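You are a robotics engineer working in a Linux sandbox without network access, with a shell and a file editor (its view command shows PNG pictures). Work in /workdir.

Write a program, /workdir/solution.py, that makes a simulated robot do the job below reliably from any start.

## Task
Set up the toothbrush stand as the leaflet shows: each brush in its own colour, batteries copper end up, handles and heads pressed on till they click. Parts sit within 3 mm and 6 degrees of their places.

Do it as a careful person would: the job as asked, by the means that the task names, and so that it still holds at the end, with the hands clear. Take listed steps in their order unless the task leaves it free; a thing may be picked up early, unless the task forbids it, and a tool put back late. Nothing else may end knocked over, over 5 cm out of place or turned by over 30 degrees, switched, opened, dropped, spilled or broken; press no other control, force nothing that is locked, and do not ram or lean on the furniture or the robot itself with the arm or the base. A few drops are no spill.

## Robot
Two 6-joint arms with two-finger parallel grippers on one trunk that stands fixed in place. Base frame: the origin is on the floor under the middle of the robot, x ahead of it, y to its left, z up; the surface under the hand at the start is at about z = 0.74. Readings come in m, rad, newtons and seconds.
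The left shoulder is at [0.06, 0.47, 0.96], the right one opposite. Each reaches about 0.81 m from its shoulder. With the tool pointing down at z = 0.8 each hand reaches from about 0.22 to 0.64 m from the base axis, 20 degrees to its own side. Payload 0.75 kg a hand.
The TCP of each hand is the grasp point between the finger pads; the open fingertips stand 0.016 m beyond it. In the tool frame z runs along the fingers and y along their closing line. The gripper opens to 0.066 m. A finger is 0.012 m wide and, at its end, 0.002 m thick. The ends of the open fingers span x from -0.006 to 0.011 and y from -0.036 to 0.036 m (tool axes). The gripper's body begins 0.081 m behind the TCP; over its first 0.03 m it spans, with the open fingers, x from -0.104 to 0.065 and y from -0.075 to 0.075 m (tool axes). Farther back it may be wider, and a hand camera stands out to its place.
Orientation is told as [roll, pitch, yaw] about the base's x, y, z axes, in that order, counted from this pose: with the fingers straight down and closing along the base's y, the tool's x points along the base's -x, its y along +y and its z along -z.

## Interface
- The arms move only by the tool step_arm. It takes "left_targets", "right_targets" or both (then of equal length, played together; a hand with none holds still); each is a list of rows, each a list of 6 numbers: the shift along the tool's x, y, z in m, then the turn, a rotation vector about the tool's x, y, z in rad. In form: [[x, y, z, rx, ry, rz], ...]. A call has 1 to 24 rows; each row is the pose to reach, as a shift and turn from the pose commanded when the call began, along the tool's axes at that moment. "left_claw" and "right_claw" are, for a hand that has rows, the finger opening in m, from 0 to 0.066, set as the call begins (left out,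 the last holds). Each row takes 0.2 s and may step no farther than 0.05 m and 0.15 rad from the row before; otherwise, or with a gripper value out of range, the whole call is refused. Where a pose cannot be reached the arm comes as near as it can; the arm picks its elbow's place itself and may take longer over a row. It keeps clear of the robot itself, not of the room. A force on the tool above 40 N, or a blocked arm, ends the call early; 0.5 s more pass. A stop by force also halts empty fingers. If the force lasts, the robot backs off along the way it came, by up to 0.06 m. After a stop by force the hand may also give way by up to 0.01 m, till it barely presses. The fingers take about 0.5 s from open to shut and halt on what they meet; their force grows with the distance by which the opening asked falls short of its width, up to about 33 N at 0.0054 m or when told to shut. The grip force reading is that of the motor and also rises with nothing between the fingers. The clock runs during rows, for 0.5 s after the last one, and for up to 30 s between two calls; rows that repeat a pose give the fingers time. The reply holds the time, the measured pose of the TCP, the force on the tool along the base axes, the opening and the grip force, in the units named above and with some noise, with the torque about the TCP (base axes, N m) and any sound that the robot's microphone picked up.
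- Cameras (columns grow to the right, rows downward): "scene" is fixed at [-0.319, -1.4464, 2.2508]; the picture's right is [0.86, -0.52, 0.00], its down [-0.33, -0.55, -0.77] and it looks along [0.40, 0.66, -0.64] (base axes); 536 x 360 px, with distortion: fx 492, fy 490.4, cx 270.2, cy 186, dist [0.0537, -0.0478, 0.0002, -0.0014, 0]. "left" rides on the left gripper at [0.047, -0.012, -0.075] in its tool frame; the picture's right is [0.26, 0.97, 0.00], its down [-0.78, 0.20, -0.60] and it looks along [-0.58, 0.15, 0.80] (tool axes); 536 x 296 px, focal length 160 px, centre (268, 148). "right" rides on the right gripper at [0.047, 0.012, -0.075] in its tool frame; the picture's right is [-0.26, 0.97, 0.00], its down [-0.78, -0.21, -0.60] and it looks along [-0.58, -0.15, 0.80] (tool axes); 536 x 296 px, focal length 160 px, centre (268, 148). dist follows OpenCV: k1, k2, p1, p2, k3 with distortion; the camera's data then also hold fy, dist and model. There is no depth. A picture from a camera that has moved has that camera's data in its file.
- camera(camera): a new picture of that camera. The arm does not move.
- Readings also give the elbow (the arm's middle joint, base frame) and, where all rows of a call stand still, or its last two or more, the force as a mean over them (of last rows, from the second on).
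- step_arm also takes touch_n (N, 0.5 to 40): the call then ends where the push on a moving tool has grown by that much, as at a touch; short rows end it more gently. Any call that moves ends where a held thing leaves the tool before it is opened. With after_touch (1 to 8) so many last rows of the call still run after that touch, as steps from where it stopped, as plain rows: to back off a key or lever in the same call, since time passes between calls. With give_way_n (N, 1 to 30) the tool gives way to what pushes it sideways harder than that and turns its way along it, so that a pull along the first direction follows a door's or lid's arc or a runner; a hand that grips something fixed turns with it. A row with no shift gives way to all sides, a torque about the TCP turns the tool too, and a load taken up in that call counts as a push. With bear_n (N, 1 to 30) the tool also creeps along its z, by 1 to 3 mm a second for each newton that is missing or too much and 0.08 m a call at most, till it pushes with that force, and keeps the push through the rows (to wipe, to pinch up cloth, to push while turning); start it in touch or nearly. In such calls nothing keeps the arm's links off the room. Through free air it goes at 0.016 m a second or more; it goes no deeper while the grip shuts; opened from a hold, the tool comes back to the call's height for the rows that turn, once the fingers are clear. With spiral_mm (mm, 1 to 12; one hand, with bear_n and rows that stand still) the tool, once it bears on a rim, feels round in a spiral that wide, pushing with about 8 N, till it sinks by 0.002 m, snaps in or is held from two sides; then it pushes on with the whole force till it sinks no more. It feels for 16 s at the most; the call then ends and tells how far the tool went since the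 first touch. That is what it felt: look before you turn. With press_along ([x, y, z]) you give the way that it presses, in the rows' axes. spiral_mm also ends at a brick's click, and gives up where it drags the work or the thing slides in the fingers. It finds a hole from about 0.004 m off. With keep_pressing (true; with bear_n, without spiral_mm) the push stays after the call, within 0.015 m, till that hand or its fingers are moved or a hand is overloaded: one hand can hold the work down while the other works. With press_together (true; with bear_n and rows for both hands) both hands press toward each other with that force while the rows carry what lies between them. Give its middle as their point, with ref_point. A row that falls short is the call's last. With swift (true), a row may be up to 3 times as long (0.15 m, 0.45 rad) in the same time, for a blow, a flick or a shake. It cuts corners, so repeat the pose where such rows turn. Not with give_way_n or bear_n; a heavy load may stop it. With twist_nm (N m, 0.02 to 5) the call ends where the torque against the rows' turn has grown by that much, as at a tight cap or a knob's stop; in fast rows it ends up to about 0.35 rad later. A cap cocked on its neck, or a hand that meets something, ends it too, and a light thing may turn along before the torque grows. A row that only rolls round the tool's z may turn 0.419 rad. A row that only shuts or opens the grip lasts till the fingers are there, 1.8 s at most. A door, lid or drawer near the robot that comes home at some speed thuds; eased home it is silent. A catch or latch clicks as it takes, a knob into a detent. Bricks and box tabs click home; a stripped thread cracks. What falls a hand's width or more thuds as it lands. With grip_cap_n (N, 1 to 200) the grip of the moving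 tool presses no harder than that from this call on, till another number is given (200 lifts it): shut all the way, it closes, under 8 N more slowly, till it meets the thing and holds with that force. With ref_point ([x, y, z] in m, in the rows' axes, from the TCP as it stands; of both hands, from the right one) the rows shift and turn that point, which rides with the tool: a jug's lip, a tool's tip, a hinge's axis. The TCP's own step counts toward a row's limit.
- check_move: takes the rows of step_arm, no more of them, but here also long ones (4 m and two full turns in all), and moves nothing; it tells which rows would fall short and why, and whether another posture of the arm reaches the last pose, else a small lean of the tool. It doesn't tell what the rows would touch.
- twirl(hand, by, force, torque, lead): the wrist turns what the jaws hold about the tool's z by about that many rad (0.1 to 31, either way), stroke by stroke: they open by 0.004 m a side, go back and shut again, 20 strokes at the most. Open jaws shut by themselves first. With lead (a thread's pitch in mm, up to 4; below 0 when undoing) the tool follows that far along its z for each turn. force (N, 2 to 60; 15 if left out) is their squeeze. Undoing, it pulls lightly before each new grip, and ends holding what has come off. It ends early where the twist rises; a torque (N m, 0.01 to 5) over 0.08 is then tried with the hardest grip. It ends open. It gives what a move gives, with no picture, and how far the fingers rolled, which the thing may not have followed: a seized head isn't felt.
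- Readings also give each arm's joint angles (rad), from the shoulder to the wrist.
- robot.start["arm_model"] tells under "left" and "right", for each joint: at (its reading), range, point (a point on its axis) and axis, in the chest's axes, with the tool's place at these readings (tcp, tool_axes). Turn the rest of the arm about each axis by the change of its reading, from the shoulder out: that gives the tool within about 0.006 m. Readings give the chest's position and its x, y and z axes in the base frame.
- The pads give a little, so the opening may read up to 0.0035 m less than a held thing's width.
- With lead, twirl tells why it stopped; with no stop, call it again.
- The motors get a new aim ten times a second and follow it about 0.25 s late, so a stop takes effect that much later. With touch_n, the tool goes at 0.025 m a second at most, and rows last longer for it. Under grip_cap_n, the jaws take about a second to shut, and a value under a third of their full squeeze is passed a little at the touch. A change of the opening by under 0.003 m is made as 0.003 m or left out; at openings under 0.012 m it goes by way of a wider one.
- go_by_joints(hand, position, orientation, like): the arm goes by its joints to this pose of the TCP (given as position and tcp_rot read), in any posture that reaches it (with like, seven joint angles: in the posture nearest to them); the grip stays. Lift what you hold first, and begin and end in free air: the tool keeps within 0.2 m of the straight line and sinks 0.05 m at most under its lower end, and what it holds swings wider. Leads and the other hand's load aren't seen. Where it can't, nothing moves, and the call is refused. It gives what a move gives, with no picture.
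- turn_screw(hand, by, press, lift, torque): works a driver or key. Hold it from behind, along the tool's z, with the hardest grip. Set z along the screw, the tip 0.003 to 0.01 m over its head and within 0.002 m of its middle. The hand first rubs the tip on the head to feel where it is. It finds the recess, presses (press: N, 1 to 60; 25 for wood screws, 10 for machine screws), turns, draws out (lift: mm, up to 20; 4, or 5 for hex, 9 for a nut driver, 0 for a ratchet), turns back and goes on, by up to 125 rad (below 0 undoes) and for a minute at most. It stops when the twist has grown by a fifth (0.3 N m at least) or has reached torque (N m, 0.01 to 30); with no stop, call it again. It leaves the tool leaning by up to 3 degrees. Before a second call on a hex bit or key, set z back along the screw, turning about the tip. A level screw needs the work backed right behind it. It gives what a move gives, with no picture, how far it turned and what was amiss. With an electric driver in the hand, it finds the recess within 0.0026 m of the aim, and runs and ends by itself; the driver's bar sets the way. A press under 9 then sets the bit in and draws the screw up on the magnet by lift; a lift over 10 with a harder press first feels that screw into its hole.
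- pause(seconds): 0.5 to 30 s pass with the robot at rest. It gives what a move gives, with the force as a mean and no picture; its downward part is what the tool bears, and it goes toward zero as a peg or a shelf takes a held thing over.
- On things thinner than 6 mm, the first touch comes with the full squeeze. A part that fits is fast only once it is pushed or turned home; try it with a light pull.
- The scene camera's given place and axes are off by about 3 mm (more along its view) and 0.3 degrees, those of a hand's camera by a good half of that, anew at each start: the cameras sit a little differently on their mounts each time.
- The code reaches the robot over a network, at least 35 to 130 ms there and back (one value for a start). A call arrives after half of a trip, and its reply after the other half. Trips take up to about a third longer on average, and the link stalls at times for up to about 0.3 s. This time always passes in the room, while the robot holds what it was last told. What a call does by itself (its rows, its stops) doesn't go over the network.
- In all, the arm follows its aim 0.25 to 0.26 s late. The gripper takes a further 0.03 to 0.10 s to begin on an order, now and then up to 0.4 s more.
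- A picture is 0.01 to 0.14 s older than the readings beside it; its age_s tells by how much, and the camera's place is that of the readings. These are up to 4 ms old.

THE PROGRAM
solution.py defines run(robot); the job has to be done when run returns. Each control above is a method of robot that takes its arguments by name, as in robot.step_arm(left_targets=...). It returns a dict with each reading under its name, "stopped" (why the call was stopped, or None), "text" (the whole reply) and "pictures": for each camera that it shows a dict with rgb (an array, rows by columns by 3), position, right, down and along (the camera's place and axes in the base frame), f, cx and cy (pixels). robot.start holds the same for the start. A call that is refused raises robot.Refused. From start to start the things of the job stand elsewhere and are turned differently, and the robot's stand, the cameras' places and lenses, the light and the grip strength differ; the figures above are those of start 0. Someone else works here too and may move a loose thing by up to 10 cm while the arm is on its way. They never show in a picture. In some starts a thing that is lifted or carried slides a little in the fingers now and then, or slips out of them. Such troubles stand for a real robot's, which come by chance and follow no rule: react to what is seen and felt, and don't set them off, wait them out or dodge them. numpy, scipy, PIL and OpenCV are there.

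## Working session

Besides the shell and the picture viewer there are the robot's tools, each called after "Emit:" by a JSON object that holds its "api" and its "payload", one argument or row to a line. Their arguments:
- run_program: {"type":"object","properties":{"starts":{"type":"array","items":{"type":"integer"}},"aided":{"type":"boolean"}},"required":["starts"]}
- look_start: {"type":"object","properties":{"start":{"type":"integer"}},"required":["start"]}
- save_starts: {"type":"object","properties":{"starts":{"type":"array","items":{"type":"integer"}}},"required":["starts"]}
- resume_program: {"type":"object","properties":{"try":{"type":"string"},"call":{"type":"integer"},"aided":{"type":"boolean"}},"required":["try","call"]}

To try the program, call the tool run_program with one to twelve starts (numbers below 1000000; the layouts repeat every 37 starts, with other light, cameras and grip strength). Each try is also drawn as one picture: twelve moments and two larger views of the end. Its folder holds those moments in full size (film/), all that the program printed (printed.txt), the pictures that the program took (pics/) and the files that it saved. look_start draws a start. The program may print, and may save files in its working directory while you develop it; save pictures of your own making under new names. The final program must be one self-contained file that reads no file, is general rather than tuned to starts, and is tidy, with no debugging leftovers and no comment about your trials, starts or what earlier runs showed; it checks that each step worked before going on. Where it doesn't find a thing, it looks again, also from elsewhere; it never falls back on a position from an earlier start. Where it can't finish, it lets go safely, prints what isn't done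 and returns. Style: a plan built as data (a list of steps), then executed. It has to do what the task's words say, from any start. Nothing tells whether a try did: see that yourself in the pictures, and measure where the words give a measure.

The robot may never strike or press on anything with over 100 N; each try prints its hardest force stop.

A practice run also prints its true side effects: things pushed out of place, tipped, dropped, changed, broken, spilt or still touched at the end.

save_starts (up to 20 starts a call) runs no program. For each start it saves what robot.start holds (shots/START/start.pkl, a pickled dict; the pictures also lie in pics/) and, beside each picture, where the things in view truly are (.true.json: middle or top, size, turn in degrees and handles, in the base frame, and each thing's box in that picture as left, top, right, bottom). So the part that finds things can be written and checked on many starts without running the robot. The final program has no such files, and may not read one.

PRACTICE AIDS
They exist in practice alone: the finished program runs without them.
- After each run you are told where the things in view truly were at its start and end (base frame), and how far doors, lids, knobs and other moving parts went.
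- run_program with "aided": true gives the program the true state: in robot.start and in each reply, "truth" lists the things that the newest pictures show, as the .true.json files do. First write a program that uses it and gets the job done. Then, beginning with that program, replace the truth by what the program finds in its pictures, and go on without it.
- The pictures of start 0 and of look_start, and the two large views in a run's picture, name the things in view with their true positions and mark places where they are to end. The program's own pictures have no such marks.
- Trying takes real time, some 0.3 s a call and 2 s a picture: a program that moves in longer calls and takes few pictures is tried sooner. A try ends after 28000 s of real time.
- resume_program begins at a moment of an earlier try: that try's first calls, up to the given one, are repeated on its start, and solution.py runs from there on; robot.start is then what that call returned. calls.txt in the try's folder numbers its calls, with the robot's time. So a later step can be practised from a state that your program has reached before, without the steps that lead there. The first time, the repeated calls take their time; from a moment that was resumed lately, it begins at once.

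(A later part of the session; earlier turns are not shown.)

```bash
cd /workdir; cat src/d_arm.py src/e_see.py
```

```text
# ---------------------------------------------------------------- arms

DOWN = np.diag([-1.0, 1.0, -1.0])
JOINTS = [0, 1, 3, 4, 5, 6]
FINE = [1, 3, 4, 5]  # of these, the ones for small corrections
SAG = np.array([0, -12.5, 2, 0, -13, 0]) * 1e-3  # middle of each joint's dead band
PLAY = np.array([3.2, 19.5, 7.5, 3.0, 3.0, 3.0]) * 1e-3  # its half width
STICK = np.array([0.7, 1.5, 1.8, 2.5, 2.5, 2.5]) * 1e-3  # scatter of where a joint comes to rest
STIFFNESS = np.array([180, 180, 180, 45, 45, 35.0])
DRIFT = np.array([4, 4, 4, 5, 5, 5]) * 1e-3  # the share of the joints' errors that changes with posture
OPEN = 0.066


def tool_axes(heading, lean):
    """Fingers pointing down, then leant forward by `lean` toward `heading`."""
    return spin(heading) @ turn([0, -lean, 0]) @ DOWN


def camera_axes(picture):
    return Rotation.from_matrix(np.array([picture[k] for k in ("right", "down", "along")]).T).as_matrix()


class Arm:
    """One arm. It moves in true coordinates and makes up for its joints' errors and friction."""

    def __init__(self, robot, side, belief):
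        self.robot, self.side, self.belief = robot, side, belief
        self.sign = 1 if side == "left" else -1
        model = robot.start["arm_model"][side]
        chest = np.array(robot.start["chest position"])
        self.zero = np.array(model["at"])[JOINTS]
        self.limits = np.array(model["range"])[JOINTS]
        self.points = np.array(model["point"])[JOINTS] + chest
        self.axes = unit(np.array(model["axis"])[JOINTS])
        self.tcp = np.array(model["tcp"]) + chest
        self.tool = Rotation.from_matrix(np.array(model["tool_axes"]).T).as_matrix()
        self.shoulder = self.points[1]
        self.errors = np.zeros(12)  # lasting joint offsets, then those that drift
        belief.add(self, np.r_[[0.04] * 6, DRIFT])
        self.read(robot.start)
        self.command, self.seen_at = self.q.copy(), self.q.copy()
        self.friction = np.c_[SAG, PLAY]
        self.friction_cov = np.array([np.diag([0.01 ** 2, (0.2 * d) ** 2]) for d in PLAY])
        picture, (p, R) = robot.start["pictures"][side], self.pose()
        self.mount_axes, self.mount_places = R.T @ camera_axes(picture), []
        self.camera = Body(belief, "camera")
        self.camera.put(np.array(picture["position"]), camera_axes(picture), spread(1.7, 0.2), self)
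        self.gain, self.held, self.imprint, self.heard = np.ones(3), None, None, ""

    def forward(self, q):
        R, t, axes, points = np.eye(3), np.zeros(3), np.empty((6, 3)), np.empty((6, 3))
        for j, angle in enumerate(q - self.zero):
            axes[j], points[j] = R @ self.axes[j], R @ self.points[j] + t
            R = R @ turn(self.axes[j] * angle)
            t = points[j] - R @ self.points[j]
        p = R @ self.tcp + t
        return p, R @ self.tool, np.vstack([np.cross(axes, p - points).T, axes.T])

    def true(self, q):
        return self.forward(q + self.errors[:6] + self.errors[6:])

    def pose(self):
        return self.true(self.q)[:2]

    def twist(self):
        p, _, J = self.true(self.q)
        J[:3] += skew(p) @ J[3:]
        full = np.zeros((6, len(self.belief.cov)))
        full[:, self.slots] = np.hstack([J, J])
        return full

    def shift(self, step):
        self.errors = self.errors + step

    def state(self):
        return {"errors": self.errors}

    def drift(self):
        """Forget the part of the errors that belongs to the posture last seen from."""
        keep = 0.97 * np.exp(-norm(self.q - self.seen_at) / 1.5)
        slots, cov = np.arange(self.slots.start + 6, self.slots.stop), self.belief.cov
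        cov[slots] *= keep
        cov[:, slots] *= keep
        cov[slots, slots] += (1 - keep ** 2) * DRIFT ** 2
        self.errors, self.seen_at = self.errors * np.repeat([1, keep], 6), self.q

    def joints_for(self, p, R, near=None):
        """Joint readings that put the TCP at a pose (elbow up, wrist bent down), or None."""
        q = near
        if q is None:
            toward = bearing(p - 0.2 * R[:, 2] - self.shoulder)
            q = np.array([toward, 0.5, 1.5, 0, 1.2, wrap(toward - bearing(R[:, 1]) + np.pi / 2)])
        for _ in range(25):
            p1, R1, J = self.true(q)
            miss = np.r_[p - p1, 0.3 * cv2.Rodrigues(R @ R1.T)[0].ravel()]
            if norm(miss) < 3e-5:
                return q
            J[3:] *= 0.3
            step = np.linalg.solve(J.T @ J + 1e-5 * np.eye(6), J.T @ miss)
            q = np.clip(q + step / max(1, norm(step) / 0.5), *self.limits.T)
        return None

    def locate(self, q, p, R, trust):
        """Refine rounded joint readings with the tool pose that the robot derives from them."""
        p1, R1, J = self.forward(q)
        weight = np.array([5, 5, 5, 1.5, 1.5, 1.5])
        miss, J = np.r_[p - p1, turn_of(R @ R1.T)] * weight, J * weight[:, None]
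        self.q = q + np.linalg.solve(J.T @ J + trust * np.eye(6), J.T @ miss)

    def read(self, reply):
        self.reply, self.gap = reply, reply[self.side + "_finger_gap"]
        R = Rotation.from_euler("xyz", reply[self.side + "_tcp_rot"]).as_matrix() @ DOWN
        self.locate(np.array(reply[self.side + "_joint angles"])[JOINTS], reply[self.side + "_position"], R, 0.3)

    def picture(self):
        picture = self.robot.camera(camera=self.side)["pictures"][self.side]
        R = camera_axes(picture) @ self.mount_axes.T
        self.mount_places.append((picture["position"] - self.forward(self.q)[0]) @ R)
        self.locate(self.q, picture["position"] - R @ np.mean(self.mount_places[:40], 0), R, 0.02)
        self.drift()
        return picture

    def send(self, commands, claw=None, **options):
        """Play joint commands as rows of step_arm."""
        path, poses = [self.command], [self.forward(self.command)]
        for q in commands:
            (p0, R0, _), (p1, R1, _) = poses[-1], self.forward(q)
            n = int(max(norm(p1 - p0) / 0.042, norm(turn_of(R1 @ R0.T)) / 0.13)) + 1
            path += list(np.linspace(path[-1], q, n + 1)[1:])
            poses += [self.forward(q) for q in path[-n:]]
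        if claw is not None:
            options[self.side + "_claw"] = float(np.clip(claw, 0, OPEN))
        for i in range(1, len(path), 24):
            p0, R0, _ = poses[i - 1]
            rows = [np.r_[(p - p0) @ R0, turn_of(R0.T @ R)].tolist() for p, R, _ in poses[i:i + 24]]
            self.read(self.robot.step_arm(**{self.side + "_targets": rows}, **options))
            self.command = path[i:i + 24][-1]
            self.heard += str(self.reply.get("heard", ""))
            if self.reply["stopped"]:
                self.command = self.q + self.friction[:, 0]
                self.friction_cov[:, 0, 0] += self.friction[:, 1] ** 2
                break
        if self.held and self.gap < 0.005:
            part, self.held = self.held, None
            part.lose()
            raise Trouble("the %s slipped from the fingers" % part.name)

    def follow(self, path, claw=None, force=None, **options):
        """Lead the joints along a path, each command ahead by the joint's dead band.

        With `force` (one for each pose, or one for all) the commands also lie so far beyond
        the path that the tool pushes with that force.
        """
        middle, play = self.friction.T
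        side = np.clip((self.command - self.q - middle) / play, -1, 1) * np.any(path != self.q, axis=0)
        start, last, commands = self.q, self.q, []
        for q in path:
            side = np.clip(side + (q - last) / 4e-4, -1, 1)
            commands.append(q + middle + play * side)
            last = q
        if force is not None:
            forces = np.broadcast_to(force, (len(path), 3))
            commands = [c + self.bend(q, f) for c, q, f in zip(commands, path, forces)]
        self.send(commands + commands[-1:], claw, **options)
        if force is None and not self.reply["stopped"]:
            self.learn_friction(side, norm(last - start))

    def bend(self, q, force):
        """How far the joints give under a force along the line through the tool or what it holds."""
        p, R, J = self.true(q)
        lever = R @ self.held.p if self.held else np.zeros(3)
        return J.T @ np.r_[force, np.cross(lever, force)] / STIFFNESS

    def learn_friction(self, side, travel):
        for j in np.flatnonzero(np.abs(side) == 1):
            cov, h = self.friction_cov[j], np.array([1, side[j]])
            cov[0, 0] += 0.1 * STICK[j] ** 2 + (0.01 * travel) ** 2
            gain = cov @ h / (h @ cov @ h + STICK[j] ** 2)
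            self.friction[j] += gain * (self.command[j] - self.q[j] - h @ self.friction[j])
            cov -= np.outer(gain, h @ cov)
        self.friction[:, 1] = np.clip(self.friction[:, 1], 0.3 * PLAY, 2 * PLAY)

    def line(self, p, R, step=0.02, start=None):
        """The joint path along a straight line."""
        q = self.q if start is None else start
        p0, R0, _ = self.true(q)
        w = turn_of(R @ R0.T)
        n, path = int(max(norm(p - p0) / step, norm(w) / (5 * step))) + 1, []
        for t in np.arange(1, n + 1) / n:
            q = self.joints_for(p0 + t * (p - p0), turn(t * w) @ R0, q)
            if q is None:
                raise Trouble("a pose is out of the %s arm's reach" % self.side)
            path.append(q)
        return path

    def move(self, p, R=None, step=0.02, **options):
        self.follow(self.line(p, self.pose()[1] if R is None else R, step), **options)

    def nudge(self, point, shifts, **options):
        """Shift a point that rides with the tool by a few millimetres. The base and the elbow stay stuck."""
        p, _, J = self.true(self.q)
        rates = np.vstack([J[:3] + skew(p - point) @ J[3:], J[5]])[:, FINE]
        path = np.tile(self.q, (len(shifts), 1))
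        path[:, FINE] += np.linalg.solve(rates, np.pad(shifts, ((0, 0), (0, 1))).T).T
        self.follow(path, **options)

    def grip(self, opening, **options):
        self.send([self.q + self.friction[:, 0]] * 4, opening, **options)


# ---------------------------------------------------------------- seeing

# hue, half width of the hue and least saturation
HUES = {"blue": (210, 25, 0.35), "pink": (338, 22, 0.24), "green": (125, 32, 0.22), "yellow": (52, 13, 0.35),
        "orange": (24, 13, 0.55), "purple": (268, 30, 0.2), "teal": (168, 20, 0.22), "copper": (32, 12, 0.3)}
WOOD = (38, 0.66)  # the table's hue and its greatest saturation
CHROMA = np.eye(3) - 0.98 / 3
FINGER = np.array([(x, y, z) for z, xs, ys in ((16, (-2, 9.5), (0, 2)), (-68, (-18, 35), (0, 24)))
                   for x in xs for y in ys]) * MM


def ramp(x, width):
    return np.clip(x / width * 0.5 + 0.5, 0, 1)


def sample(image, uv):
    uv = uv.astype("f4")
    return cv2.remap(image, uv[..., 0], uv[..., 1], cv2.INTER_LINEAR, borderMode=cv2.BORDER_REPLICATE)


class View:
    """A picture from a hand camera."""

    def __init__(self, arm, picture):
        self.arm, self.picture, self.f = arm, picture, picture["f"]
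        self.centre = np.array([picture["cx"], picture["cy"]]) - 0.5
        self.size = np.array(picture["rgb"].shape[1::-1])
        self.balance()
        self.aim()
        p, R = arm.pose()
        self.fingers = np.zeros(self.size[::-1], np.uint8)
        for side in (1, -1):
            self.fill(self.fingers, p + (FINGER + [0, arm.gap / 2, 0]) * [1, side, 1] @ R.T, 1)

    def balance(self):
        self.rgb = (self.picture["rgb"] / 255 * self.arm.gain).astype("f4")
        self.hsv, self.maps = cv2.cvtColor(self.rgb, cv2.COLOR_RGB2HSV), {}

    def aim(self):
        self.p, self.R = self.arm.camera.pose()

    def project(self, points):
        d = (points - self.p) @ self.R
        return d[..., :2] / np.maximum(d[..., 2:], 1e-3) * self.f + self.centre

    def rays(self, uv):
        return np.c_[(uv - self.centre) / self.f, np.ones(len(uv))] @ self.R.T

    def relief(self):
        """How strong an edge each pixel lies on, whatever the light."""
        shade = np.log(self.rgb + 0.05)
        return np.sqrt(np.hypot(cv2.Sobel(shade, -1, 1, 0), cv2.Sobel(shade, -1, 0, 1)).max(2))

    def inside(self, uv, border=3):
        return ((uv > border) & (uv < self.size - 1 - border)).all(-1)

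    def fill(self, image, points, value):
        corners = (np.clip(self.project(points), -2e3, 2e3) * 16).astype("i4")
        cv2.fillConvexPoly(image, cv2.convexHull(corners), value, shift=4)

    def like(self, colour):
        """For each pixel, how much it is of that colour."""
        if colour not in self.maps:
            hue, saturation, value = self.hsv.transpose(2, 0, 1)
            if colour in ("grey", "white"):
                like = ramp(0.3 - saturation, 0.1)
            elif colour == "speckle":
                rough = cv2.blur(abs(value - cv2.blur(value, (7, 7))), (7, 7)) / (cv2.blur(value, (7, 7)) + 0.1)
                like = self.like("grey") * ramp(rough - 0.04, 0.02) * ramp(value - 0.2, 0.1)
            elif colour == "black":
                like = ramp(0.25 - value, 0.08)
            else:
                middle, width, least = HUES[colour]
                like = ramp(width - abs((hue - middle + 180) % 360 - 180), 4)
                like = like * ramp(saturation - least, 0.1) * ramp(saturation * value - 0.06, 0.03)
                if colour in ("yellow", "orange"):
                    like *= ramp(abs(hue - WOOD[0]) / 4 + (saturation - WOOD[1]) / 0.2 - 1, 0.6)
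            self.maps[colour] = like.astype("f4")
        return self.maps[colour]

    def paint(self, bodies):
        """The pieces in view from far to near, and a picture of their numbers."""
        layers = [(0, None, Lathe("black", [(0, 0), (0, 1)]), None, None)]  # the fingers
        for body in bodies:
            p, R = body.pose()
            for piece in body.pieces:
                offset = p + R @ piece.middle - self.p
                if piece.colour == "grey":
                    layers.append((9, body, piece, p, R))
                elif offset @ self.R[:, 2] > 0.03 and self.inside(self.project(offset + self.p), -80):
                    between = body.parent is self.arm and piece.hulls[..., 1].max() < self.arm.gap / 2 + 4 * MM
                    layers.append((norm(offset) - between, body, piece, p, R))
        layers = [layer[1:] for layer in sorted(layers, key=lambda layer: -layer[0])]
        numbers = np.full(self.size[::-1], -1, np.int16)
        for k, (body, piece, p, R) in enumerate(layers):
            if body is None:
                numbers[self.fingers > 0] = k
                continue
            for hull in p + piece.hulls @ R.T:
                if ((hull - self.p) @ self.R[:, 2]).max() > 0.01:
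                    self.fill(numbers, hull, k)
        return layers, numbers, np.array([piece.colour for _, piece, _, _ in layers] + [""])

    def outlines(self, bodies):
        """The visible outline of each piece: points on its body, their pixels and their normals there."""
        layers, numbers, colours = self.paint(bodies)
        for k, (body, piece, p, R) in enumerate(layers):
            if body is None or piece.colour == "plain":
                continue
            step = (4 if piece.colour == "grey" else 1.5) * norm(p + R @ piece.middle - self.p) / self.f
            points, normals = piece.outline((self.p - p) @ R, step)
            uv, normals = self.project(p + points @ R.T), unit((normals @ R.T @ self.R)[:, :2])
            keep = self.inside(uv, 4) & (points[:, 2] > (5.1 * MM if piece.colour == "grey" else body.sunk))
            points, uv, normals = points[keep], uv[keep], normals[keep]
            outer, inner = (numbers[tuple(np.rint(uv + t * normals).astype(int).T[::-1])] for t in (2.5, -1))
            keep = (outer < k) & (colours[outer] != piece.colour) & ((inner <= k) | (colours[inner] == piece.colour))
            if keep.sum() > 2:
                yield body, piece, points[keep], uv[keep], normals[keep]

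    def cover(self, body, bodies):
        """How much of a body's place in the picture has the body's colours."""
        layers, numbers, colours = self.paint(bodies)
        likes = [self.like(colours[k])[numbers == k] for k, layer in enumerate(layers)
                 if layer[0] is body and colours[k] != "plain"]
        return float(np.concatenate(likes + [np.zeros(10)]).mean())

    def edges(self, colour, uv, normals, reach):
        """How far out along each normal the colour ends, and whether it does so clearly."""
        t, rows = np.arange(-reach - 4, reach + 4.01, 0.5), np.arange(len(uv))
        across = uv[:, None] + t[:, None] * normals[:, None]
        total, j = np.cumsum(sample(self.like(colour), across), 1), np.arange(8, len(t) - 8)
        drop = (total[:, j - 1] - total[:, j - 6] - total[:, j + 5] + total[:, j]) / 5
        k = j[np.argmax(drop - 0.15 * abs(t[j]) / reach, 1)]
        clear = drop[rows, k - 8] > 0.3
        if reach > 3:
            return t[k], clear
        rgb = sample(self.rgb, across)
        change = (rgb[rows, k - 4] - rgb[rows, k + 4]) @ (np.eye(3) if colour == "black" else CHROMA)
        slope = cv2.GaussianBlur(-np.gradient(np.einsum("ntc,nc->nt", rgb, unit(change)), axis=1), (5, 1), 1.0)
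        k = k - 3 + np.argmax(slope[rows[:, None], k[:, None] + np.arange(-3, 4)], 1)
        a, b, c = (slope[rows, k + i] for i in (-1, 0, 1))
        finer = 0.5 * (a - c) / np.minimum(a - 2 * b + c, -1e-9)
        return t[k] + 0.5 * finer, clear & (abs(finer) <= 0.6) & (b > 0.008)

    def marks(self, bodies, ignore, reach):
        """For each body and piece: outline points, where the picture has them, normals, and which are clear."""
        marks = {}
        for body, piece, points, uv, normals in self.outlines(bodies):
            if body not in ignore:
                out, clear = self.edges(piece.colour, uv, normals, reach)
                marks.setdefault(body, []).append((piece, points, uv + out[:, None] * normals, normals, clear))
        return marks

    def fit(self, bodies, ignore=(), guide=None):
        """Update the belief so that the bodies' outlines lie on the picture's edges; rate each body.

        A guide, made of rough marks, brings the outlines near first.
        """
        belief = self.arm.belief
        self.aim()
        prior, moved = np.linalg.inv(belief.cov), np.zeros(len(belief.cov))
        for reach in (200, 7, 7, 4, 2, 2) if guide else (7, 4, 2, 2):
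            marks = guide if reach == 200 else self.marks(bodies, ignore, reach)
            camera = self.arm.camera.twist()
            twists = {body: body.twist() - camera for body in marks}
            for scale in (0.6 * reach, 0.35 * reach):
                H, g = prior.copy(), -prior @ moved
                for body, twist in twists.items():
                    h, b = self.evidence(body, marks[body], scale)
                    H += twist.T @ h @ twist
                    g += twist.T @ b
                step = np.linalg.solve(H, g)
                belief.shift(step)
                moved += step
                self.aim()
        belief.cov = np.linalg.inv(H)
        belief.cov = (belief.cov + belief.cov.T) / 2
        for body in bodies:
            if body not in marks and body not in ignore:
                body.match, body.shown = 0.0, 0

    def evidence(self, body, marks, scale):
        """What a body's edges tell about its twist relative to the camera."""
        (p, R), H, g, hits = body.pose(), np.zeros((6, 6)), np.zeros(6), []
        for piece, points, uv, normals, clear in marks:
            points = p + points @ R.T
            d = (points - self.p) @ self.R
            miss = ((uv - self.project(points)) * normals).sum(1)
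            G = np.c_[normals, -(normals * d[:, :2]).sum(1) / d[:, 2]] * self.f / d[:, 2:] @ self.R.T
            # Two more unknowns: the piece looks swollen, and its glossy flanks fade into the background.
            pixel = d[:, 2].mean() / self.f
            flank = (1 - (unit(self.project(points + R[:, 2] * MM) - self.project(points)) * normals).sum(1) ** 2) ** 4
            J = np.c_[G, np.cross(points, G), np.ones(len(G)), flank]
            weight = clear / (1 + (miss / scale) ** 2) ** 2 * 2.0 / (1 + len(G) / 60)
            h, b = J.T @ (J * weight[:, None]), J.T @ (weight * miss)
            k = h[:6, 6:] @ np.linalg.inv(h[6:, 6:] + np.diag([0.25 ** -2, (0.5 * MM / pixel) ** -2]))
            H += h[:6, :6] - k @ h[6:, :6]
            g += b[:6] - k @ b[6:]
            hits += zip(clear / (1 + (miss / (1.2 + 0.6 * MM / pixel * flank)) ** 4), 1.4 - flank)
        hits, weights = np.transpose(hits)
        body.match, body.shown = hits @ weights / weights.sum(), len(hits)
        return H, g
```

```bash
cd /workdir; cat src/f_find.py src/g_plan.py dev.py
```

```text
# ---------------------------------------------------------------- finding

GRID = np.stack(np.meshgrid(np.linspace(0.17, 0.9, 244), np.linspace(-0.62, 0.7, 440), 0), -1).reshape(-1, 3)


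def seen_share(view, image, points):
    """An image's value at points of the room, and which of them the view shows."""
    uv = view.project(points).reshape(len(points), -1, 2)
    shown = view.inside(uv, 0) & (sample(view.fingers, uv) == 0)
    return sample(image, uv) * shown, shown


def search_stand(view):
    """The stand's likeliest pose in one view, as (score, place, axes)."""
    soft = {c: cv2.GaussianBlur(cv2.morphologyEx(view.like(c), cv2.MORPH_CLOSE, np.ones((13, 13))), (0, 0), 3)
            for c in RINGS}
    rings = {c: np.array([*at, 26]) * MM for c, at in RINGS.items()}
    slab = np.array([(x, y, 17) for x in (-60, 5, 55) for y in (-125, -65, 0, 65, 125)]) * MM
    best = (0, None, None)
    for anchor in "pink", "green":
        spots = GRID + UP * (TABLE + 26 * MM)
        values = seen_share(view, soft[anchor], spots.reshape(-1, 440, 3))[0].ravel()
        spots = spots[np.argsort(-values)[:1500]]
        for yaw in np.arange(-75, 76, 3) * DEG:
            for scale in 0.88, 1, 1.12:
                axes = spin(yaw) * [scale, scale, 1]
                origin = (spots - axes @ rings[anchor])[:, None]
                colours = sum(seen_share(view, soft[c], origin + axes @ rings[c])[0][:, 0] for c in RINGS) / 4
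                speckle, shown = seen_share(view, view.like("speckle"), origin + slab @ axes.T)
                score = colours * speckle.sum(1) / (shown.sum(1) + 2)
                if score.max() > best[0]:
                    best = (score.max(), origin[score.argmax(), 0], spin(yaw))
    return best


def stand_guide(view, stand, p, R):
    """Rough marks that lead the stand's outline to a pose found in this view."""
    points = np.repeat([piece.middle for piece in stand.pieces[1:]], 2, axis=0)
    normals = np.tile(np.eye(2), (4, 1))
    return {stand: [(stand.pieces[0], points, view.project(p + points @ R.T), normals, np.ones(8, bool))]}


def likeness(view, maps, body, feet, axes):
    """How well a view fits the body with its foot and axis so, and how much of it would show."""
    sight = feet + axes * body.height / 2 - view.p
    margin = 2.5 * np.linalg.norm(sight, axis=1, keepdims=True) / view.f + 1 * MM
    sight = unit(sight)
    side = unit(np.cross(axes, sight))
    along, steep = np.cross(sight, side), abs((axes * sight).sum(1, keepdims=True))
    score, count, whole = 0, 0, 0
    pieces = [piece for piece in body.pieces if piece.colour not in ("plain", "white")]
    for k, piece in enumerate(pieces):
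        low, high = piece.hulls[..., 2].min(), piece.hulls[..., 2].max()
        levels = np.linspace(low + 2 * MM, high - 2 * MM, 2 + int((high - low) / 0.012))
        radii = piece.radius(levels)
        inner = [feet + axes * z + side * r * u for z, r in zip(levels, radii) for u in (-0.55, 0, 0.55)]
        outer = [feet + axes * z + side * (r + margin) * u for z, r in zip(levels, radii) for u in (-1, 1)]
        ends = [(feet + axes * z + along * u * (r * steep + margin), feet + axes * z + along * u * (r * steep - margin))
                for z, r, u in ((low, radii[0], -1), (high, radii[-1], 1))]
        ends = ends[:1] * (k == 0) + ends[1:] * (k == len(pieces) - 1)
        inner, outer = inner + [end[1] for end in ends] * 2, outer + [end[0] for end in ends] * 2
        (a, shown), (b, clear) = (seen_share(view, maps[piece.colour], np.stack(x, 1)) for x in (inner, outer))
        score = score + (a.sum(1) - b.sum(1) * shown.sum(1) / np.maximum(clear.sum(1), 1) * 1.2)
        count, whole = count + shown.sum(1), whole + len(inner)
    return score / whole, count / whole


def search_part(views, part, others, lying=False):
    """A part's likeliest pose in some views, apart from the other things, as (score, foot, axis)."""
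    main = max(part.pieces, key=lambda piece: np.ptp(piece.hulls[..., 2]) * (piece.colour in HUES))
    middles = GRID + UP * (TABLE + TRAY + (part.radius - 4 * MM if lying else main.middle[2]))
    maps, votes = [], 0
    for view in views:
        _, numbers, colours = view.paint(others)
        maps.append({piece.colour: view.like(piece.colour)
                     * (1 - cv2.dilate((colours[numbers] == piece.colour).astype("f4"), np.ones((3, 3))))
                     for piece in part.pieces if piece.colour != "plain"})
        votes = votes + seen_share(view, maps[-1][main.colour], middles.reshape(-1, 440, 3))[0].ravel()
    middles = middles[np.argsort(-votes)[:min(2500, np.count_nonzero(votes > 0.3) + 1)]]
    best = (0, None, None)
    for axis in [spin(a)[:, 0] for a in np.arange(0, 360, 10) * DEG] if lying else [UP]:
        feet, axes = middles - axis * main.middle[2], np.tile(axis, (len(middles), 1))
        scores, shown = np.sum([likeness(v, m, part, feet, axes) for v, m in zip(views, maps)], 0)
        scores = scores / (np.maximum(shown, 1) + 0.3)
        if scores.max() > best[0]:
            best = (scores.max(), feet[scores.argmax()], axis)
    return best


class Imprint:
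    """How a held part looked. It rides with the camera, so any change there is a slip in the fingers."""

    def __init__(self, view, part):
        layers, numbers, _ = view.paint([part])
        own = np.isin(numbers, [k for k, layer in enumerate(layers) if layer[0] is part]).astype("u1")
        uv = np.argwhere(cv2.dilate(own, np.ones((5, 5))))[:, ::-1]
        uv, (foot, axes) = uv[::len(uv) // 2500 + 1], part.pose()
        eye, rays = (view.p - foot) @ axes, view.rays(uv) @ axes
        a, b = (rays[:, :2] ** 2).sum(1), -rays[:, :2] @ eye[:2]
        to_wall = (b - np.sqrt(np.maximum(b * b - a * (eye[:2] @ eye[:2] - part.radius ** 2), 0))) / a
        points = eye + rays * np.maximum(to_wall, (part.height - eye[2]) / rays[:, 2])[:, None]
        free = points[:, 2] > part.sunk
        self.points, self.values = points[free], sample(view.relief(), uv[None, free])[0]
        self.p, self.R, self.slipped = part.p, part.R, np.zeros(2)

    def follow(self, view, part):
        """Slide the part along its axis and swing it between the pads till it is as a new view has it."""
        (p, R), relief, slides, best = view.arm.pose(), view.relief(), np.arange(-8, 20, 0.5), (-np.inf,)
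        for swing in range(-30, 31):
            T = R @ turn([0, swing * DEG, 0])
            feet = p + R @ PAD + (self.p - PAD - np.outer(slides * MM, self.R[:, 2])) @ T.T
            values = sample(relief, view.project(feet[:, None] + self.points @ (T @ self.R).T))
            scores = unit(values - values.mean(1, keepdims=True)) @ unit(self.values - self.values.mean())
            scores -= 0.1 * (np.tanh(abs(slides) / 4) + np.tanh(abs(swing) / 4))
            k = scores.argmax()
            best = max(best, (scores[k], (slides[k], swing), feet[k], T @ self.R), key=lambda story: story[0])
        NOTE("slip", best[0], *best[1])  #D
        if norm(best[1] - self.slipped) > 0.9:
            self.slipped = np.array(best[1])
            slide, swing = 0.4 + 0.15 * abs(self.slipped)
            part.put(*best[2:], spread([0.5, 0.2, slide], [0.3, swing, 0.3]), view.arm, PAD)
        part.loosen(0.3)


# ---------------------------------------------------------------- room to move

PLATFORM = np.array([0.185, 0.81])  # the front and the top of the plate that the arms stand on


def box_points(xs, ys, zs):
    spans = [np.linspace(a, b, int((b - a) / 14) + 2) for a, b in (xs, ys, zs)]
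    return np.stack(np.meshgrid(*spans), -1).reshape(-1, 3) * MM


BLADE = np.array([FINGER[i] + (FINGER[i + 4] - FINGER[i]) * t for i in range(4) for t in np.linspace(0, 1, 12)])
PALM = np.vstack([box_points((-35, 35), (-78, 78), (-94, -81)), box_points((45, 68), (-28, 28), (-105, -72)),
                  box_points((-115, -40), (-22, 22), (-113, -100)), box_points((-40, 40), (-40, 40), (-230, -217)),
                  box_points((-40, 40), (-40, 40), (-160, -147))])


def hand_points(gap, load=None):
    """Points on the hand, and on what it holds, in tool axes."""
    blade = BLADE + [0, gap / 2, 0]
    points = [PALM, blade, blade * [1, -1, 1]]
    if load:
        a, z = np.meshgrid(np.arange(8) * np.pi / 4, np.linspace(0, load.height, 6))
        points.append(load.p + np.c_[load.radius * np.cos(a.ravel()), load.radius * np.sin(a.ravel()), z.ravel()] @ load.R.T)
    return np.vstack(points)


def clearance(points, bodies):
    """The least distance from points to the robot's platform or to any of the bodies."""
    least = (points[:, ::2] - PLATFORM).max(1).min()
    for body in bodies:
        p, R = body.pose()
        local = (points - p) @ R
        if body.kind == "stand":
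            gaps = (abs(local) - np.array([68, 135, 31]) * MM).max(1)
        else:
            radius = {"tube": 21 * MM, "head": 11 * MM}.get(body.kind, body.radius)
            gaps = np.maximum(np.hypot(local[:, 0], local[:, 1]) - radius, abs(local[:, 2] - body.height / 2) - body.height / 2)
        least = min(least, gaps.min())
    return least


def awkwardness(arm, p, R, points=None, bodies=()):
    """A cost for a pose: stretched arm, straight or rolled wrist, little room. Infinite if it can't be had."""
    stretch = norm(p - 0.2 * R[:, 2] - arm.shoulder)
    room = 0.02 if points is None or stretch > 0.59 else clearance(p + points @ R.T, bodies)
    q = arm.joints_for(p, R) if stretch < 0.59 and room > 2 * MM else None
    if q is None or q[4] < 0.2:
        return np.inf
    excess = [(stretch - 0.53) / 0.025, (0.75 - q[4]) / 0.2, (abs(q[3]) - 0.9) / 0.4, (abs(q[5]) - 2.2) / 0.3,
              (0.02 - room) / 0.006]
    return float(np.sum(np.maximum(excess, 0) ** 2) + 0.1 * q[3] ** 2 + 0.1 * q[5] ** 2)


def holding(point, heading, lean):
    """The TCP pose that has the pads at a point."""
    R = tool_axes(heading, lean)
    return point - R @ PAD, R


def route(arm, p, R, bodies):
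    """A joint path up, across and down to a pose: as low as leaves room, so that little can fall far."""
    (p0, R0), goal = arm.pose(), arm.joints_for(p, R)
    if goal is None:
        raise Trouble("a pose is out of the %s arm's reach" % arm.side)
    points = hand_points(OPEN if arm.held is None else arm.gap, arm.held)
    best = (-np.inf, None)
    for height in np.arange(min(p0[2], p[2]), 1.12, 0.015):
        try:
            up = arm.line(p0 + UP * (height - p0[2]), R0, 0.025) if height > p0[2] + 0.004 else [arm.q]
            down = arm.line(p + UP * (height - p[2]), R, 0.02, goal)[::-1] if height > p[2] + 0.004 else []
        except Trouble:
            break
        down = down + [goal]
        n = int(max(abs(down[0] - up[-1]) / [0.06, 0.06, 0.06, 0.13, 0.13, 0.13])) + 2
        across = up[-1] + np.outer((1 - np.cos(np.linspace(0, np.pi, n + 3)[1:])) / 2, down[0] - up[-1])
        rooms = []
        for q in np.linspace(up[-1], down[0], 2 * n):
            p1, R1, _ = arm.true(q)
            world = p1 + points @ R1.T
            wanted = min(0.025, 0.008 + 0.3 * min(norm((p1 - p0) * FLAT), norm((p1 - p) * FLAT)))
            rooms.append(min(clearance(world, bodies), world[:, 2].min() - TABLE - TRAY) - wanted)
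        if min(rooms) > best[0]:
            best = (min(rooms), up + list(across) + down[1:])
        if best[0] >= 0:
            break
    if best[0] < -0.012:
        raise Trouble("the %s arm finds no clear way" % arm.side)
    return best[1]


def slid(p, yaw, ring, end):
    """The stand's place and turn after a ring, free to turn in the fingers, is led to a point."""
    point = p + spin(yaw) @ ring
    step = (end - point) / 20
    for _ in range(20):
        lever = spin(yaw) @ ring * FLAT
        yaw += np.cross(lever, step)[2] / (0.095 ** 2 + lever @ lever)
    return end - spin(yaw) @ ring, yaw


import pickle, traceback, time
LOG = dict(calls=[], snaps=[], notes=[], pics=0)
def NOTE(*a):
    f = lambda x: np.round(x, 3 if np.abs(x).max() < 2 and np.ndim(x) == 0 or np.abs(x).max() < 1 else 1).tolist() if isinstance(x, (np.ndarray, float, list)) and len(np.ravel(x)) else x
    LOG["notes"].append("%d " % len(LOG["calls"]) + " ".join(str(f(x)) for x in a))
def _state(job):
    al = [job.stand] + job.parts + [a.camera for a in job.arms.values()]
    par = lambda b: None if b.parent is None else b.parent.side if isinstance(b.parent, Arm) else al.index(b.parent)
    return dict(sunk={i: getattr(b, "sunk", -1) for i, b in enumerate(al)}, bodies=[(b.p, b.R, par(b), b.known, b.match, b.shown) for b in al], arms={s: (a.q, a.errors, a.gap, a.gain) for s, a in job.arms.items()})
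def SNAP(job, view):
    LOG["snaps"].append(dict(call=len(LOG["calls"]), pic=view.picture["n"], side=view.arm.side, before=_state(job), cov=job.belief.cov.astype("f4") if KEEP_COV else None))
def SEEN(job, view):
    LOG["snaps"][-1]["after"] = _state(job)
    bad = ["%s %.2f/%d" % (b.name, b.match, b.shown) for b in job.known() if b.shown > 20 and b.match < 0.45]
    if bad: NOTE("   snap", len(LOG["snaps"]) - 1, "poor:", "; ".join(bad))
KEEP_COV = True
class Spy:
    def __init__(s, robot): s.r = robot; s.start = robot.start; s.Refused = robot.Refused
    def __getattr__(s, name):
        def call(**k):
            r = getattr(s.r, name)(**k)
            if name == "camera":
                LOG["pics"] += 1; r["pictures"][k["camera"]]["n"] = LOG["pics"]
            LOG["calls"].append((name, {a: b for a, b in k.items() if "targets" not in a}, {a: b for a, b in r.items() if a not in ("pictures", "text")}))
            if r.get("stopped"): NOTE("STOP", r["stopped"])
            t = r.get("text", "")
            if "heard" in r: NOTE("HEARD", r["heard"])
            for w in ("short by",):
                if w in t: NOTE("TEXT", t[max(0, t.find(w) - 60):t.find(w) + 80].replace("\n", " ")); break
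            return r
        return call
_send = Arm.send
def _logged_send(self, commands, claw=None, **o):
    q0 = self.q; c0 = self.command; t = _send(self, commands, claw, **o)
    LOG.setdefault("sends", []).append((len(LOG["calls"]), self.side, q0, c0, self.command, self.q, self.friction.copy(), self.reply[self.side + "_contact_force"], self.reply[self.side + "_torque"], commands[max(-len(commands), -3)]))
    return t
Arm.send = _logged_send
import io, os, glob, types
class _P(pickle.Pickler):
    def persistent_id(s, o):
        if isinstance(o, Spy): return "robot"
        if isinstance(o, type) and globals().get(o.__name__) is o and o.__module__ == Body.__module__: return o.__name__
class _U(pickle.Unpickler):
    def persistent_load(s, n): return s.robot if n == "robot" else globals()[n]
def CHECKPOINT(job, *step):
    NOTE("==", *step); f = io.BytesIO(); _P(f).dump(job); LOG.setdefault("points", {})[len(LOG["calls"])] = (step, f.getvalue())
    if step == STOP_AT: raise Stop()
    LOG["step"] = step
RESUMED = None
class Stop(Exception): pass
_run = run
def run(robot):
    global RESUMED, PLAN
    t = time.time(); spy = Spy(robot); LOG["start"] = dict(robot.start)
    if RESUME:
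        old = pickle.load(open(sorted(glob.glob("/workdir/runs/%s*" % RESUME[0]))[-1] + "/log.pkl", "rb"))
        step, blob = old["points"][RESUME[1]]; u = _U(io.BytesIO(blob)); u.robot = spy; RESUMED = u.load()
        for b in [RESUMED.stand] + RESUMED.parts: b.pieces = pieces_of(b.kind, b.colour); b.__dict__.setdefault("sunk", 0.011 if b.kind in ("battery", "tube") or b.parent else -1)
        PLAN = PLAN[PLAN.index(step):]; spy.start = LOG["start"] = old["start"]; LOG["calls"] = [("old", {}, {})] * RESUME[1]
        if ONLY: PLAN = ONLY
    try:
        _run(spy)
    except Stop:
        pass
    except Exception:
        NOTE(traceback.format_exc()[-900:]); print(traceback.format_exc()[-200:])
    if "truth" in LOG["start"]:
        LOG["end"] = robot.camera(camera="scene")["truth"]; LOG["pics"] += 1
    NOTE("real", time.time() - t, "cpu", time.process_time())
    pickle.dump(LOG, open("log.pkl", "wb")); open("notes.txt", "w").write("\n".join(LOG["notes"]) + "\n")
```

```bash
cd /workdir; sed -n 1,290p src/h_job.py
```

```text
# ---------------------------------------------------------------- seating a part

# For each kind: the hand; how far its heading may veer from the part's; the height of the pads on the part
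# and its width there; the liked lean; whether its front must face as the stand's does; the heights over its
# seat at which it can catch; the height at which it is let go; and the pushes that seat it.
LIGHT, CLICK = (3,), (4, 8, 12, 16, 20, 24)
KINDS = {
    "timer": dict(hand="left", veer=105, grip=78, width=30, lean=20, faced=False, rims=[8], low=0, pushes=LIGHT),
    "tube": dict(hand="right", veer=0, grip=52, width=30, lean=35, faced=True, rims=[8], low=0, pushes=LIGHT),
    "beaker": dict(hand="left", veer=105, grip=70, width=56, lean=20, faced=False, rims=[8], low=0, pushes=LIGHT),
    "cup": dict(hand="left", veer=105, grip=30, width=25, lean=12, faced=False, rims=[15], low=0, pushes=LIGHT),
    "battery": dict(hand="left", veer=105, grip=45, width=14, lean=12, faced=False, rims=[40], low=7, pushes=(1,)),
    "handle": dict(hand="right", veer=45, grip=45, width=25, lean=5, faced=True, rims=[20, 10], low=0, pushes=CLICK),
    "head": dict(hand="right", veer=0, grip=15, width=14, lean=5, faced=True, rims=[18.5], low=0, pushes=CLICK),
}


def grip_height(part, lean):
    """The more the hand leans, the lower it takes a part, so that the camera still shows its foot."""
    return min(KINDS[part.kind]["grip"] * MM, (0.047 - 0.7 * part.radius) / max(np.sin(lean), 0.1))


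class Seating:
    """Brings the part in a hand into its seat, by sight and by gentle trial."""

    def __init__(self, job, arm, place, heading):
        self.job, self.arm, self.part, self.place, self.heading = job, arm, arm.held, place, heading
        self.spec, self.base = KINDS[self.part.kind], job.seat(self.part.kind, place)[1]
        self.rims = np.array(self.spec["rims"]) * MM

    def seat(self):
        return self.job.seat(self.part.kind, self.place)[0]

    def miss(self):
        return self.part.pose()[0] - self.seat()

    def tool(self, height, ahead=0.0):
        """The TCP pose that has the part upright, so high over its seat."""
        yaw = self.job.stand.yaw()
        R = spin(yaw) @ self.part.R.T
        if not self.spec["faced"]:
            R = spin(yaw + self.heading + np.pi / 2 - bearing(R[:, 1])) @ R
        return self.seat() + UP * height + np.cross(R[:, 1], UP) * ahead - R @ self.part.p, R

    def hover(self):
        """Come to just over the rim, with a look at the hold and the stand on the way."""
        job, arm, rim = self.job, self.arm, self.rims[0]
        job.travel(arm, *self.tool(rim + 0.035, 0.01))
        job.check_hold(arm)
        if job.stand.shown > 30 and job.stand.match < 0.3:
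            job.stand.lose()
            raise Trouble("the stand is not where it was")
        arm.move(*self.tool(rim + 0.016), 0.01)
        arm.move(*self.tool(rim + 0.008), 0.003)
        self.descend(rim + 0.004)

    def descend(self, height, aside=0, **options):
        """Centre the part, with a small offset, then lower it to a height over its seat."""
        shift, drop = aside - self.miss() * FLAT, height - self.miss()[2]
        shifts = shift + np.outer(np.linspace(0, drop, int(abs(drop) / (1.5 * MM)) + 2), UP)
        self.arm.nudge(self.part.pose()[0], np.vstack([shifts[:1], shifts]), **options)

    def catch(self, first, aside):
        """Lower the part past its rims, from the first on. The rim on which it came to rest, if any."""
        for rim in self.rims[self.rims <= first]:
            self.descend(max(rim - 0.009, 0) if rim == self.rims[-1] else rim - 0.006, aside, force=np.zeros(3))
            NOTE("down", self.miss() * 1e3, aside * 1e3)  #D
            if self.miss()[2] > rim - 3.5 * MM:
                return rim
        return None

    def back_off(self, rim):
        """Learn the height from the touch on a rim, and lift the part off it."""
        part = self.part
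        part.loosen(0.5)
        twist = part.twist() - self.base.twist()
        rise = (twist[:3] - skew(part.pose()[0]) @ twist[3:])[2:]
        self.job.belief.observe(rise, [rim - 0.5 * MM - self.miss()[2]], [1 * MM])
        self.arm.nudge(part.pose()[0], [UP * (rim + 0.004 - self.miss()[2])] * 2)

    def press(self):
        """Push the part home. True if it clicked or, having no catch, went all the way."""
        arm, low = self.arm, self.spec["low"] * MM
        p, R = arm.pose()
        p = p + UP * (low - self.miss()[2])
        arm.move(p, R, 0.004, force=np.zeros(3))
        for push in self.spec["pushes"]:
            if "snap" not in arm.heard and not arm.reply["stopped"]:
                arm.follow(arm.line(p, R, 0.004) * 3, force=-UP * push)
                NOTE("push", push, self.miss() * 1e3, arm.reply[arm.side + "_contact_force"], arm.heard)  #D
        arm.grip(0)
        return "snap" in arm.heard if self.spec["pushes"] is CLICK else self.miss()[2] < low + 3.5 * MM

    def run(self):
        arm, rim, fresh = self.arm, None, 0
        arm.heard = ""
        for attempt in range(15):
            if rim is None or attempt - fresh == 3 or abs(self.part.pose()[1][2, :2]).max() > 4 * DEG:
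                self.hover()
                rim, fresh = self.rims[0], attempt
            self.job.check_hold(arm)
            NOTE("hover", self.miss() * 1e3, self.part.match)  #D
            rim = self.catch(rim, spin(2.4 * attempt)[:, 0] * 0.7 * MM * max(0, attempt - 2) ** 0.5)
            self.job.stand.loosen(0.5)
            if rim is not None:
                self.back_off(rim)
            elif self.press():
                return
            else:
                arm.move(arm.pose()[0] + UP * (self.rims[0] + 0.008 - self.miss()[2]), step=0.005)
        raise Trouble("the %s does not go in" % self.part.name)


# ---------------------------------------------------------------- the job

# For each hand: where it looks for its parts, and where it may put one down.
SPOTS = {"left": [(0.56, 0.38), (0.68, 0.38), (0.56, 0.52), (0.56, 0.24), (0.38, 0.4), (0.35, 0.15), (0.6, 0.08)],
         "right": [(0.45, -0.28), (0.58, -0.28), (0.5, -0.42), (0.5, -0.14), (0.3, -0.35), (0.35, -0.1), (0.62, -0.08)]}
SHELVES = {"left": [(0.36, 0.3), (0.36, 0.38), (0.3, 0.3), (0.42, 0.1)],
           "right": [(0.31, -0.24), (0.31, -0.32), (0.3, -0.18), (0.44, -0.06)]}


class Job:
    def __init__(self, robot):
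        self.belief = Belief()
        self.arms = {side: Arm(robot, side, self.belief) for side in ("left", "right")}
        self.stand = Body(self.belief, "stand")
        self.parts = [Body(self.belief, kind) for kind in ("beaker", "timer", "tube")]
        self.parts += [Body(self.belief, kind, colour) for kind in ("handle", "cup", "head") for colour in RINGS]
        self.parts += [Body(self.belief, "battery") for _ in RINGS]
        self.seated, self.benches, self.bench = {}, {"left": (0.32, 0.04, 3 * DEG)}, "left"

    def known(self, *but):
        return [body for body in [self.stand] + self.parts if body.known and body not in but]

    # ---- moving and looking

    def travel(self, arm, p, R, claw=None):
        arm.follow(route(arm, p, R, self.known(arm.held)), None if arm.held else claw)

    def park(self, side):
        arm = self.arms[side]
        p = np.array([0.3, 0.45 * arm.sign, 1.0])
        if norm(arm.pose()[0] - p) > 0.06:
            self.travel(arm, p, tool_axes(0, 0), OPEN)

    def use(self, side):
        self.park("left" if side == "right" else "right")
        return self.arms[side]

    def look(self, arm, view=None, guide=None):
        """Take a picture and bring the belief up to it; things that don't fit it get no say."""
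        view = view or View(arm, arm.picture())
        bodies, before = self.known(), self.belief.save()
        SNAP(self, view)  #D
        view.fit(bodies, guide=guide)
        misfits = [body for body in bodies if body.shown > 20 and body.match < (0.3 if body is arm.held else 0.42)]
        if misfits:
            self.belief.restore(before)
            view.fit(bodies, misfits, None if self.stand in misfits else guide)
        SEEN(self, view)  #D
        return view

    def expect(self, arm, body):
        """Look, and make sure that a thing is where it is believed to be."""
        view = self.look(arm)
        NOTE("expect", body.name, body.match, view.cover(body, self.known()))  #D
        if body.match < 0.33 or view.cover(body, self.known()) < 0.2:
            body.lose()
            raise Trouble("the %s is not where it was" % body.name)

    def face(self, arm, point, distance, veer=0.0, lean=20 * DEG):
        """Bring the camera to where it shows a point below the fingers. False if it can't get there."""
        best, points = (np.inf,), hand_points(OPEN, arm.held)
        for heading in bearing(point - arm.shoulder) + veer + np.arange(-60, 61, 15) * DEG:
            for tilt in np.arange(0, 61, 10) * DEG:
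                R = tool_axes(heading, tilt)
                p = point - R @ np.array([0.032 - 0.2 * distance, 0, distance])
                cost = (wrap(heading - bearing(point - arm.shoulder) - veer) / 0.4) ** 2 + ((tilt - lean) / 0.3) ** 2
                if cost < best[0]:
                    cost += awkwardness(arm, p, R, points, self.known(arm.held))
                    best = min(best, (cost, p, R), key=lambda choice: choice[0])
        if best[0] < np.inf:
            self.travel(arm, *best[1:], OPEN)
        return best[0] < np.inf

    # ---- finding things

    def sight_stand(self, arm):
        """Find the stand in a new picture, wherever in it it is."""
        view, stand = View(arm, arm.picture()), self.stand
        score, p, R = search_stand(view)
        NOTE("stand score", round(score, 2))  #D
        if score < 0.3:
            return False
        fresh = not stand.known
        if fresh:
            stand.put(p, R, spread([60, 60, 0.1], [0.05, 0.05, 20]))
        self.look(arm, view, stand_guide(view, stand, p, R))
        if stand.match > 0.55:
            slab = cv2.erode((view.paint(self.known())[1] == 0).astype("u1"), np.ones((7, 7)))
            pixels = view.picture["rgb"][slab > 0]
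            pixels = pixels[(pixels.max(1) < 245) & (pixels.max(1) > 50)]
            if len(pixels) > 300:
                arm.gain = pixels.mean() / pixels.mean(0)
        elif fresh:
            stand.lose()
        return stand.match > 0.55

    def find_stand(self, arm):
        spots = [self.stand.p] * 2 * bool(self.stand.p.any())
        spots += [np.array([x, y, TABLE]) for x in (0.54, 0.36) for y in (0, 0.15, -0.15)]
        for k, spot in enumerate(spots):
            if self.face(arm, spot, 0.27, arm.sign * (30 - 30 * (k % 2)) * DEG, 15 * DEG) and self.sight_stand(arm):
                return
        raise Trouble("the stand is not to be seen")

    def calibrate(self, side):
        """Look at the stand from several sides, which shows how the arm and its camera are off."""
        arm = self.use(side)
        self.find_stand(arm)
        for distance, veer, lean in (0.2, -10, 25), (0.15, 45, 35), (0.14, 10, 45):
            if self.face(arm, self.stand.p + UP * SLAB, distance, arm.sign * veer * DEG, lean * DEG):
                self.sight_stand(arm)

    def survey(self, side):
        """Look over one side of the table till all parts for that hand are found."""
        arm, views = self.use(side), []
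        missing = [part for part in self.parts if not part.known and KINDS[part.kind]["hand"] == side]
        for spot in SPOTS[side]:
            if self.face(arm, np.array([*spot, TABLE + 0.03]), 0.22, -arm.sign * 10 * DEG * (-1) ** len(views), 25 * DEG):
                views.append(self.look(arm))
            for part in missing if len(views) > 1 else []:
                score, foot, _ = search_part(views, part, self.known())
                NOTE("found", part.name, round(score, 2), foot)  #D
                if score > 0.38:
                    part.put(foot, np.eye(3), spread([5, 5, 0.3], [0.2, 0.2, 0.1]))
                    part.sunk = 14 * MM if part.kind in ("battery", "tube") else -1
            self.look(arm, views[-1])
            missing = [part for part in missing if not part.known]
            if not missing:
                return
        raise Trouble("not to be seen: " + ", ".join(part.name for part in missing))

    def read_rows(self):
        """The parts on a board face the same way as its rows; the stand must keep clear of its near corner."""
        rows = [np.array([part.p for part in self.parts if part.kind == kind]) for kind in ("handle", "head")]
        along = np.linalg.svd(np.vstack([row - row.mean(0) for row in rows]))[2][0]
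        for part in self.parts:
            if KINDS[part.kind]["faced"]:
                part.R = spin(bearing(along * np.sign(along[1])) - np.pi / 2)
        x, y, _ = rows[1][rows[1][:, 1].argmax()] + np.array([-48, 34, 0]) * MM
        self.benches["right"] = (0.32, max(y + 0.16 - 0.4 * (x - 0.32), -0.02), 20 * DEG)

    def locate(self, arm, part):
        """Look for a lost part, first where it was and then round about."""
        views, hint = [], part.p * FLAT + UP * (TABLE + 0.02)
        offsets = [(0, 0), (0, 0), (-0.1, 0), (0, 0.14), (0, -0.14), (0.1, 0)]
        for k, offset in enumerate(offsets):
            if self.face(arm, hint + [*offset, 0], 0.2, 35 * DEG * (-1) ** k, 15 * DEG):
                views.append(self.look(arm))
            if len(views) > 1:
                score, foot, axis = search_part(views, part, self.known())
                NOTE("located", part.name, round(score, 2), foot, search_part(views, part, self.known(), True))  #D
                if score > 0.45:
                    part.put(foot, spin(part.yaw()), spread([5, 5, 4], [0.2, 0.2, 0.1]))
                    self.look(arm, views[-1])
                    return
        raise Trouble("the %s is not to be seen" % part.name)

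    # ---- moving the stand

    def astray(self, p, yaw):
        """How far a pose of the stand is from its bench."""
        *place, wanted = self.benches[self.bench]
        return np.hypot(norm(p[:2] - place), 0.12 * (yaw - wanted))

    def drag(self, side):
        """Slide the stand, ring by ring, to where that hand reaches all of it."""
        stand, self.bench, (*place, yaw) = self.stand, side, self.benches[side]
        for count in range(9):
            NOTE("drag left", (place - stand.p[:2]) * 1e3, (yaw - stand.yaw()) / DEG)  #D
            if self.astray(stand.p, stand.yaw()) < 0.014 + 0.004 * abs(count - 2):
                return
            strokes = []
            for at in RINGS.values():
                ring = np.array([*at, 31]) * MM
                start, end = stand.p + stand.R @ ring, np.array([*place, TABLE]) + spin(yaw) @ ring
```

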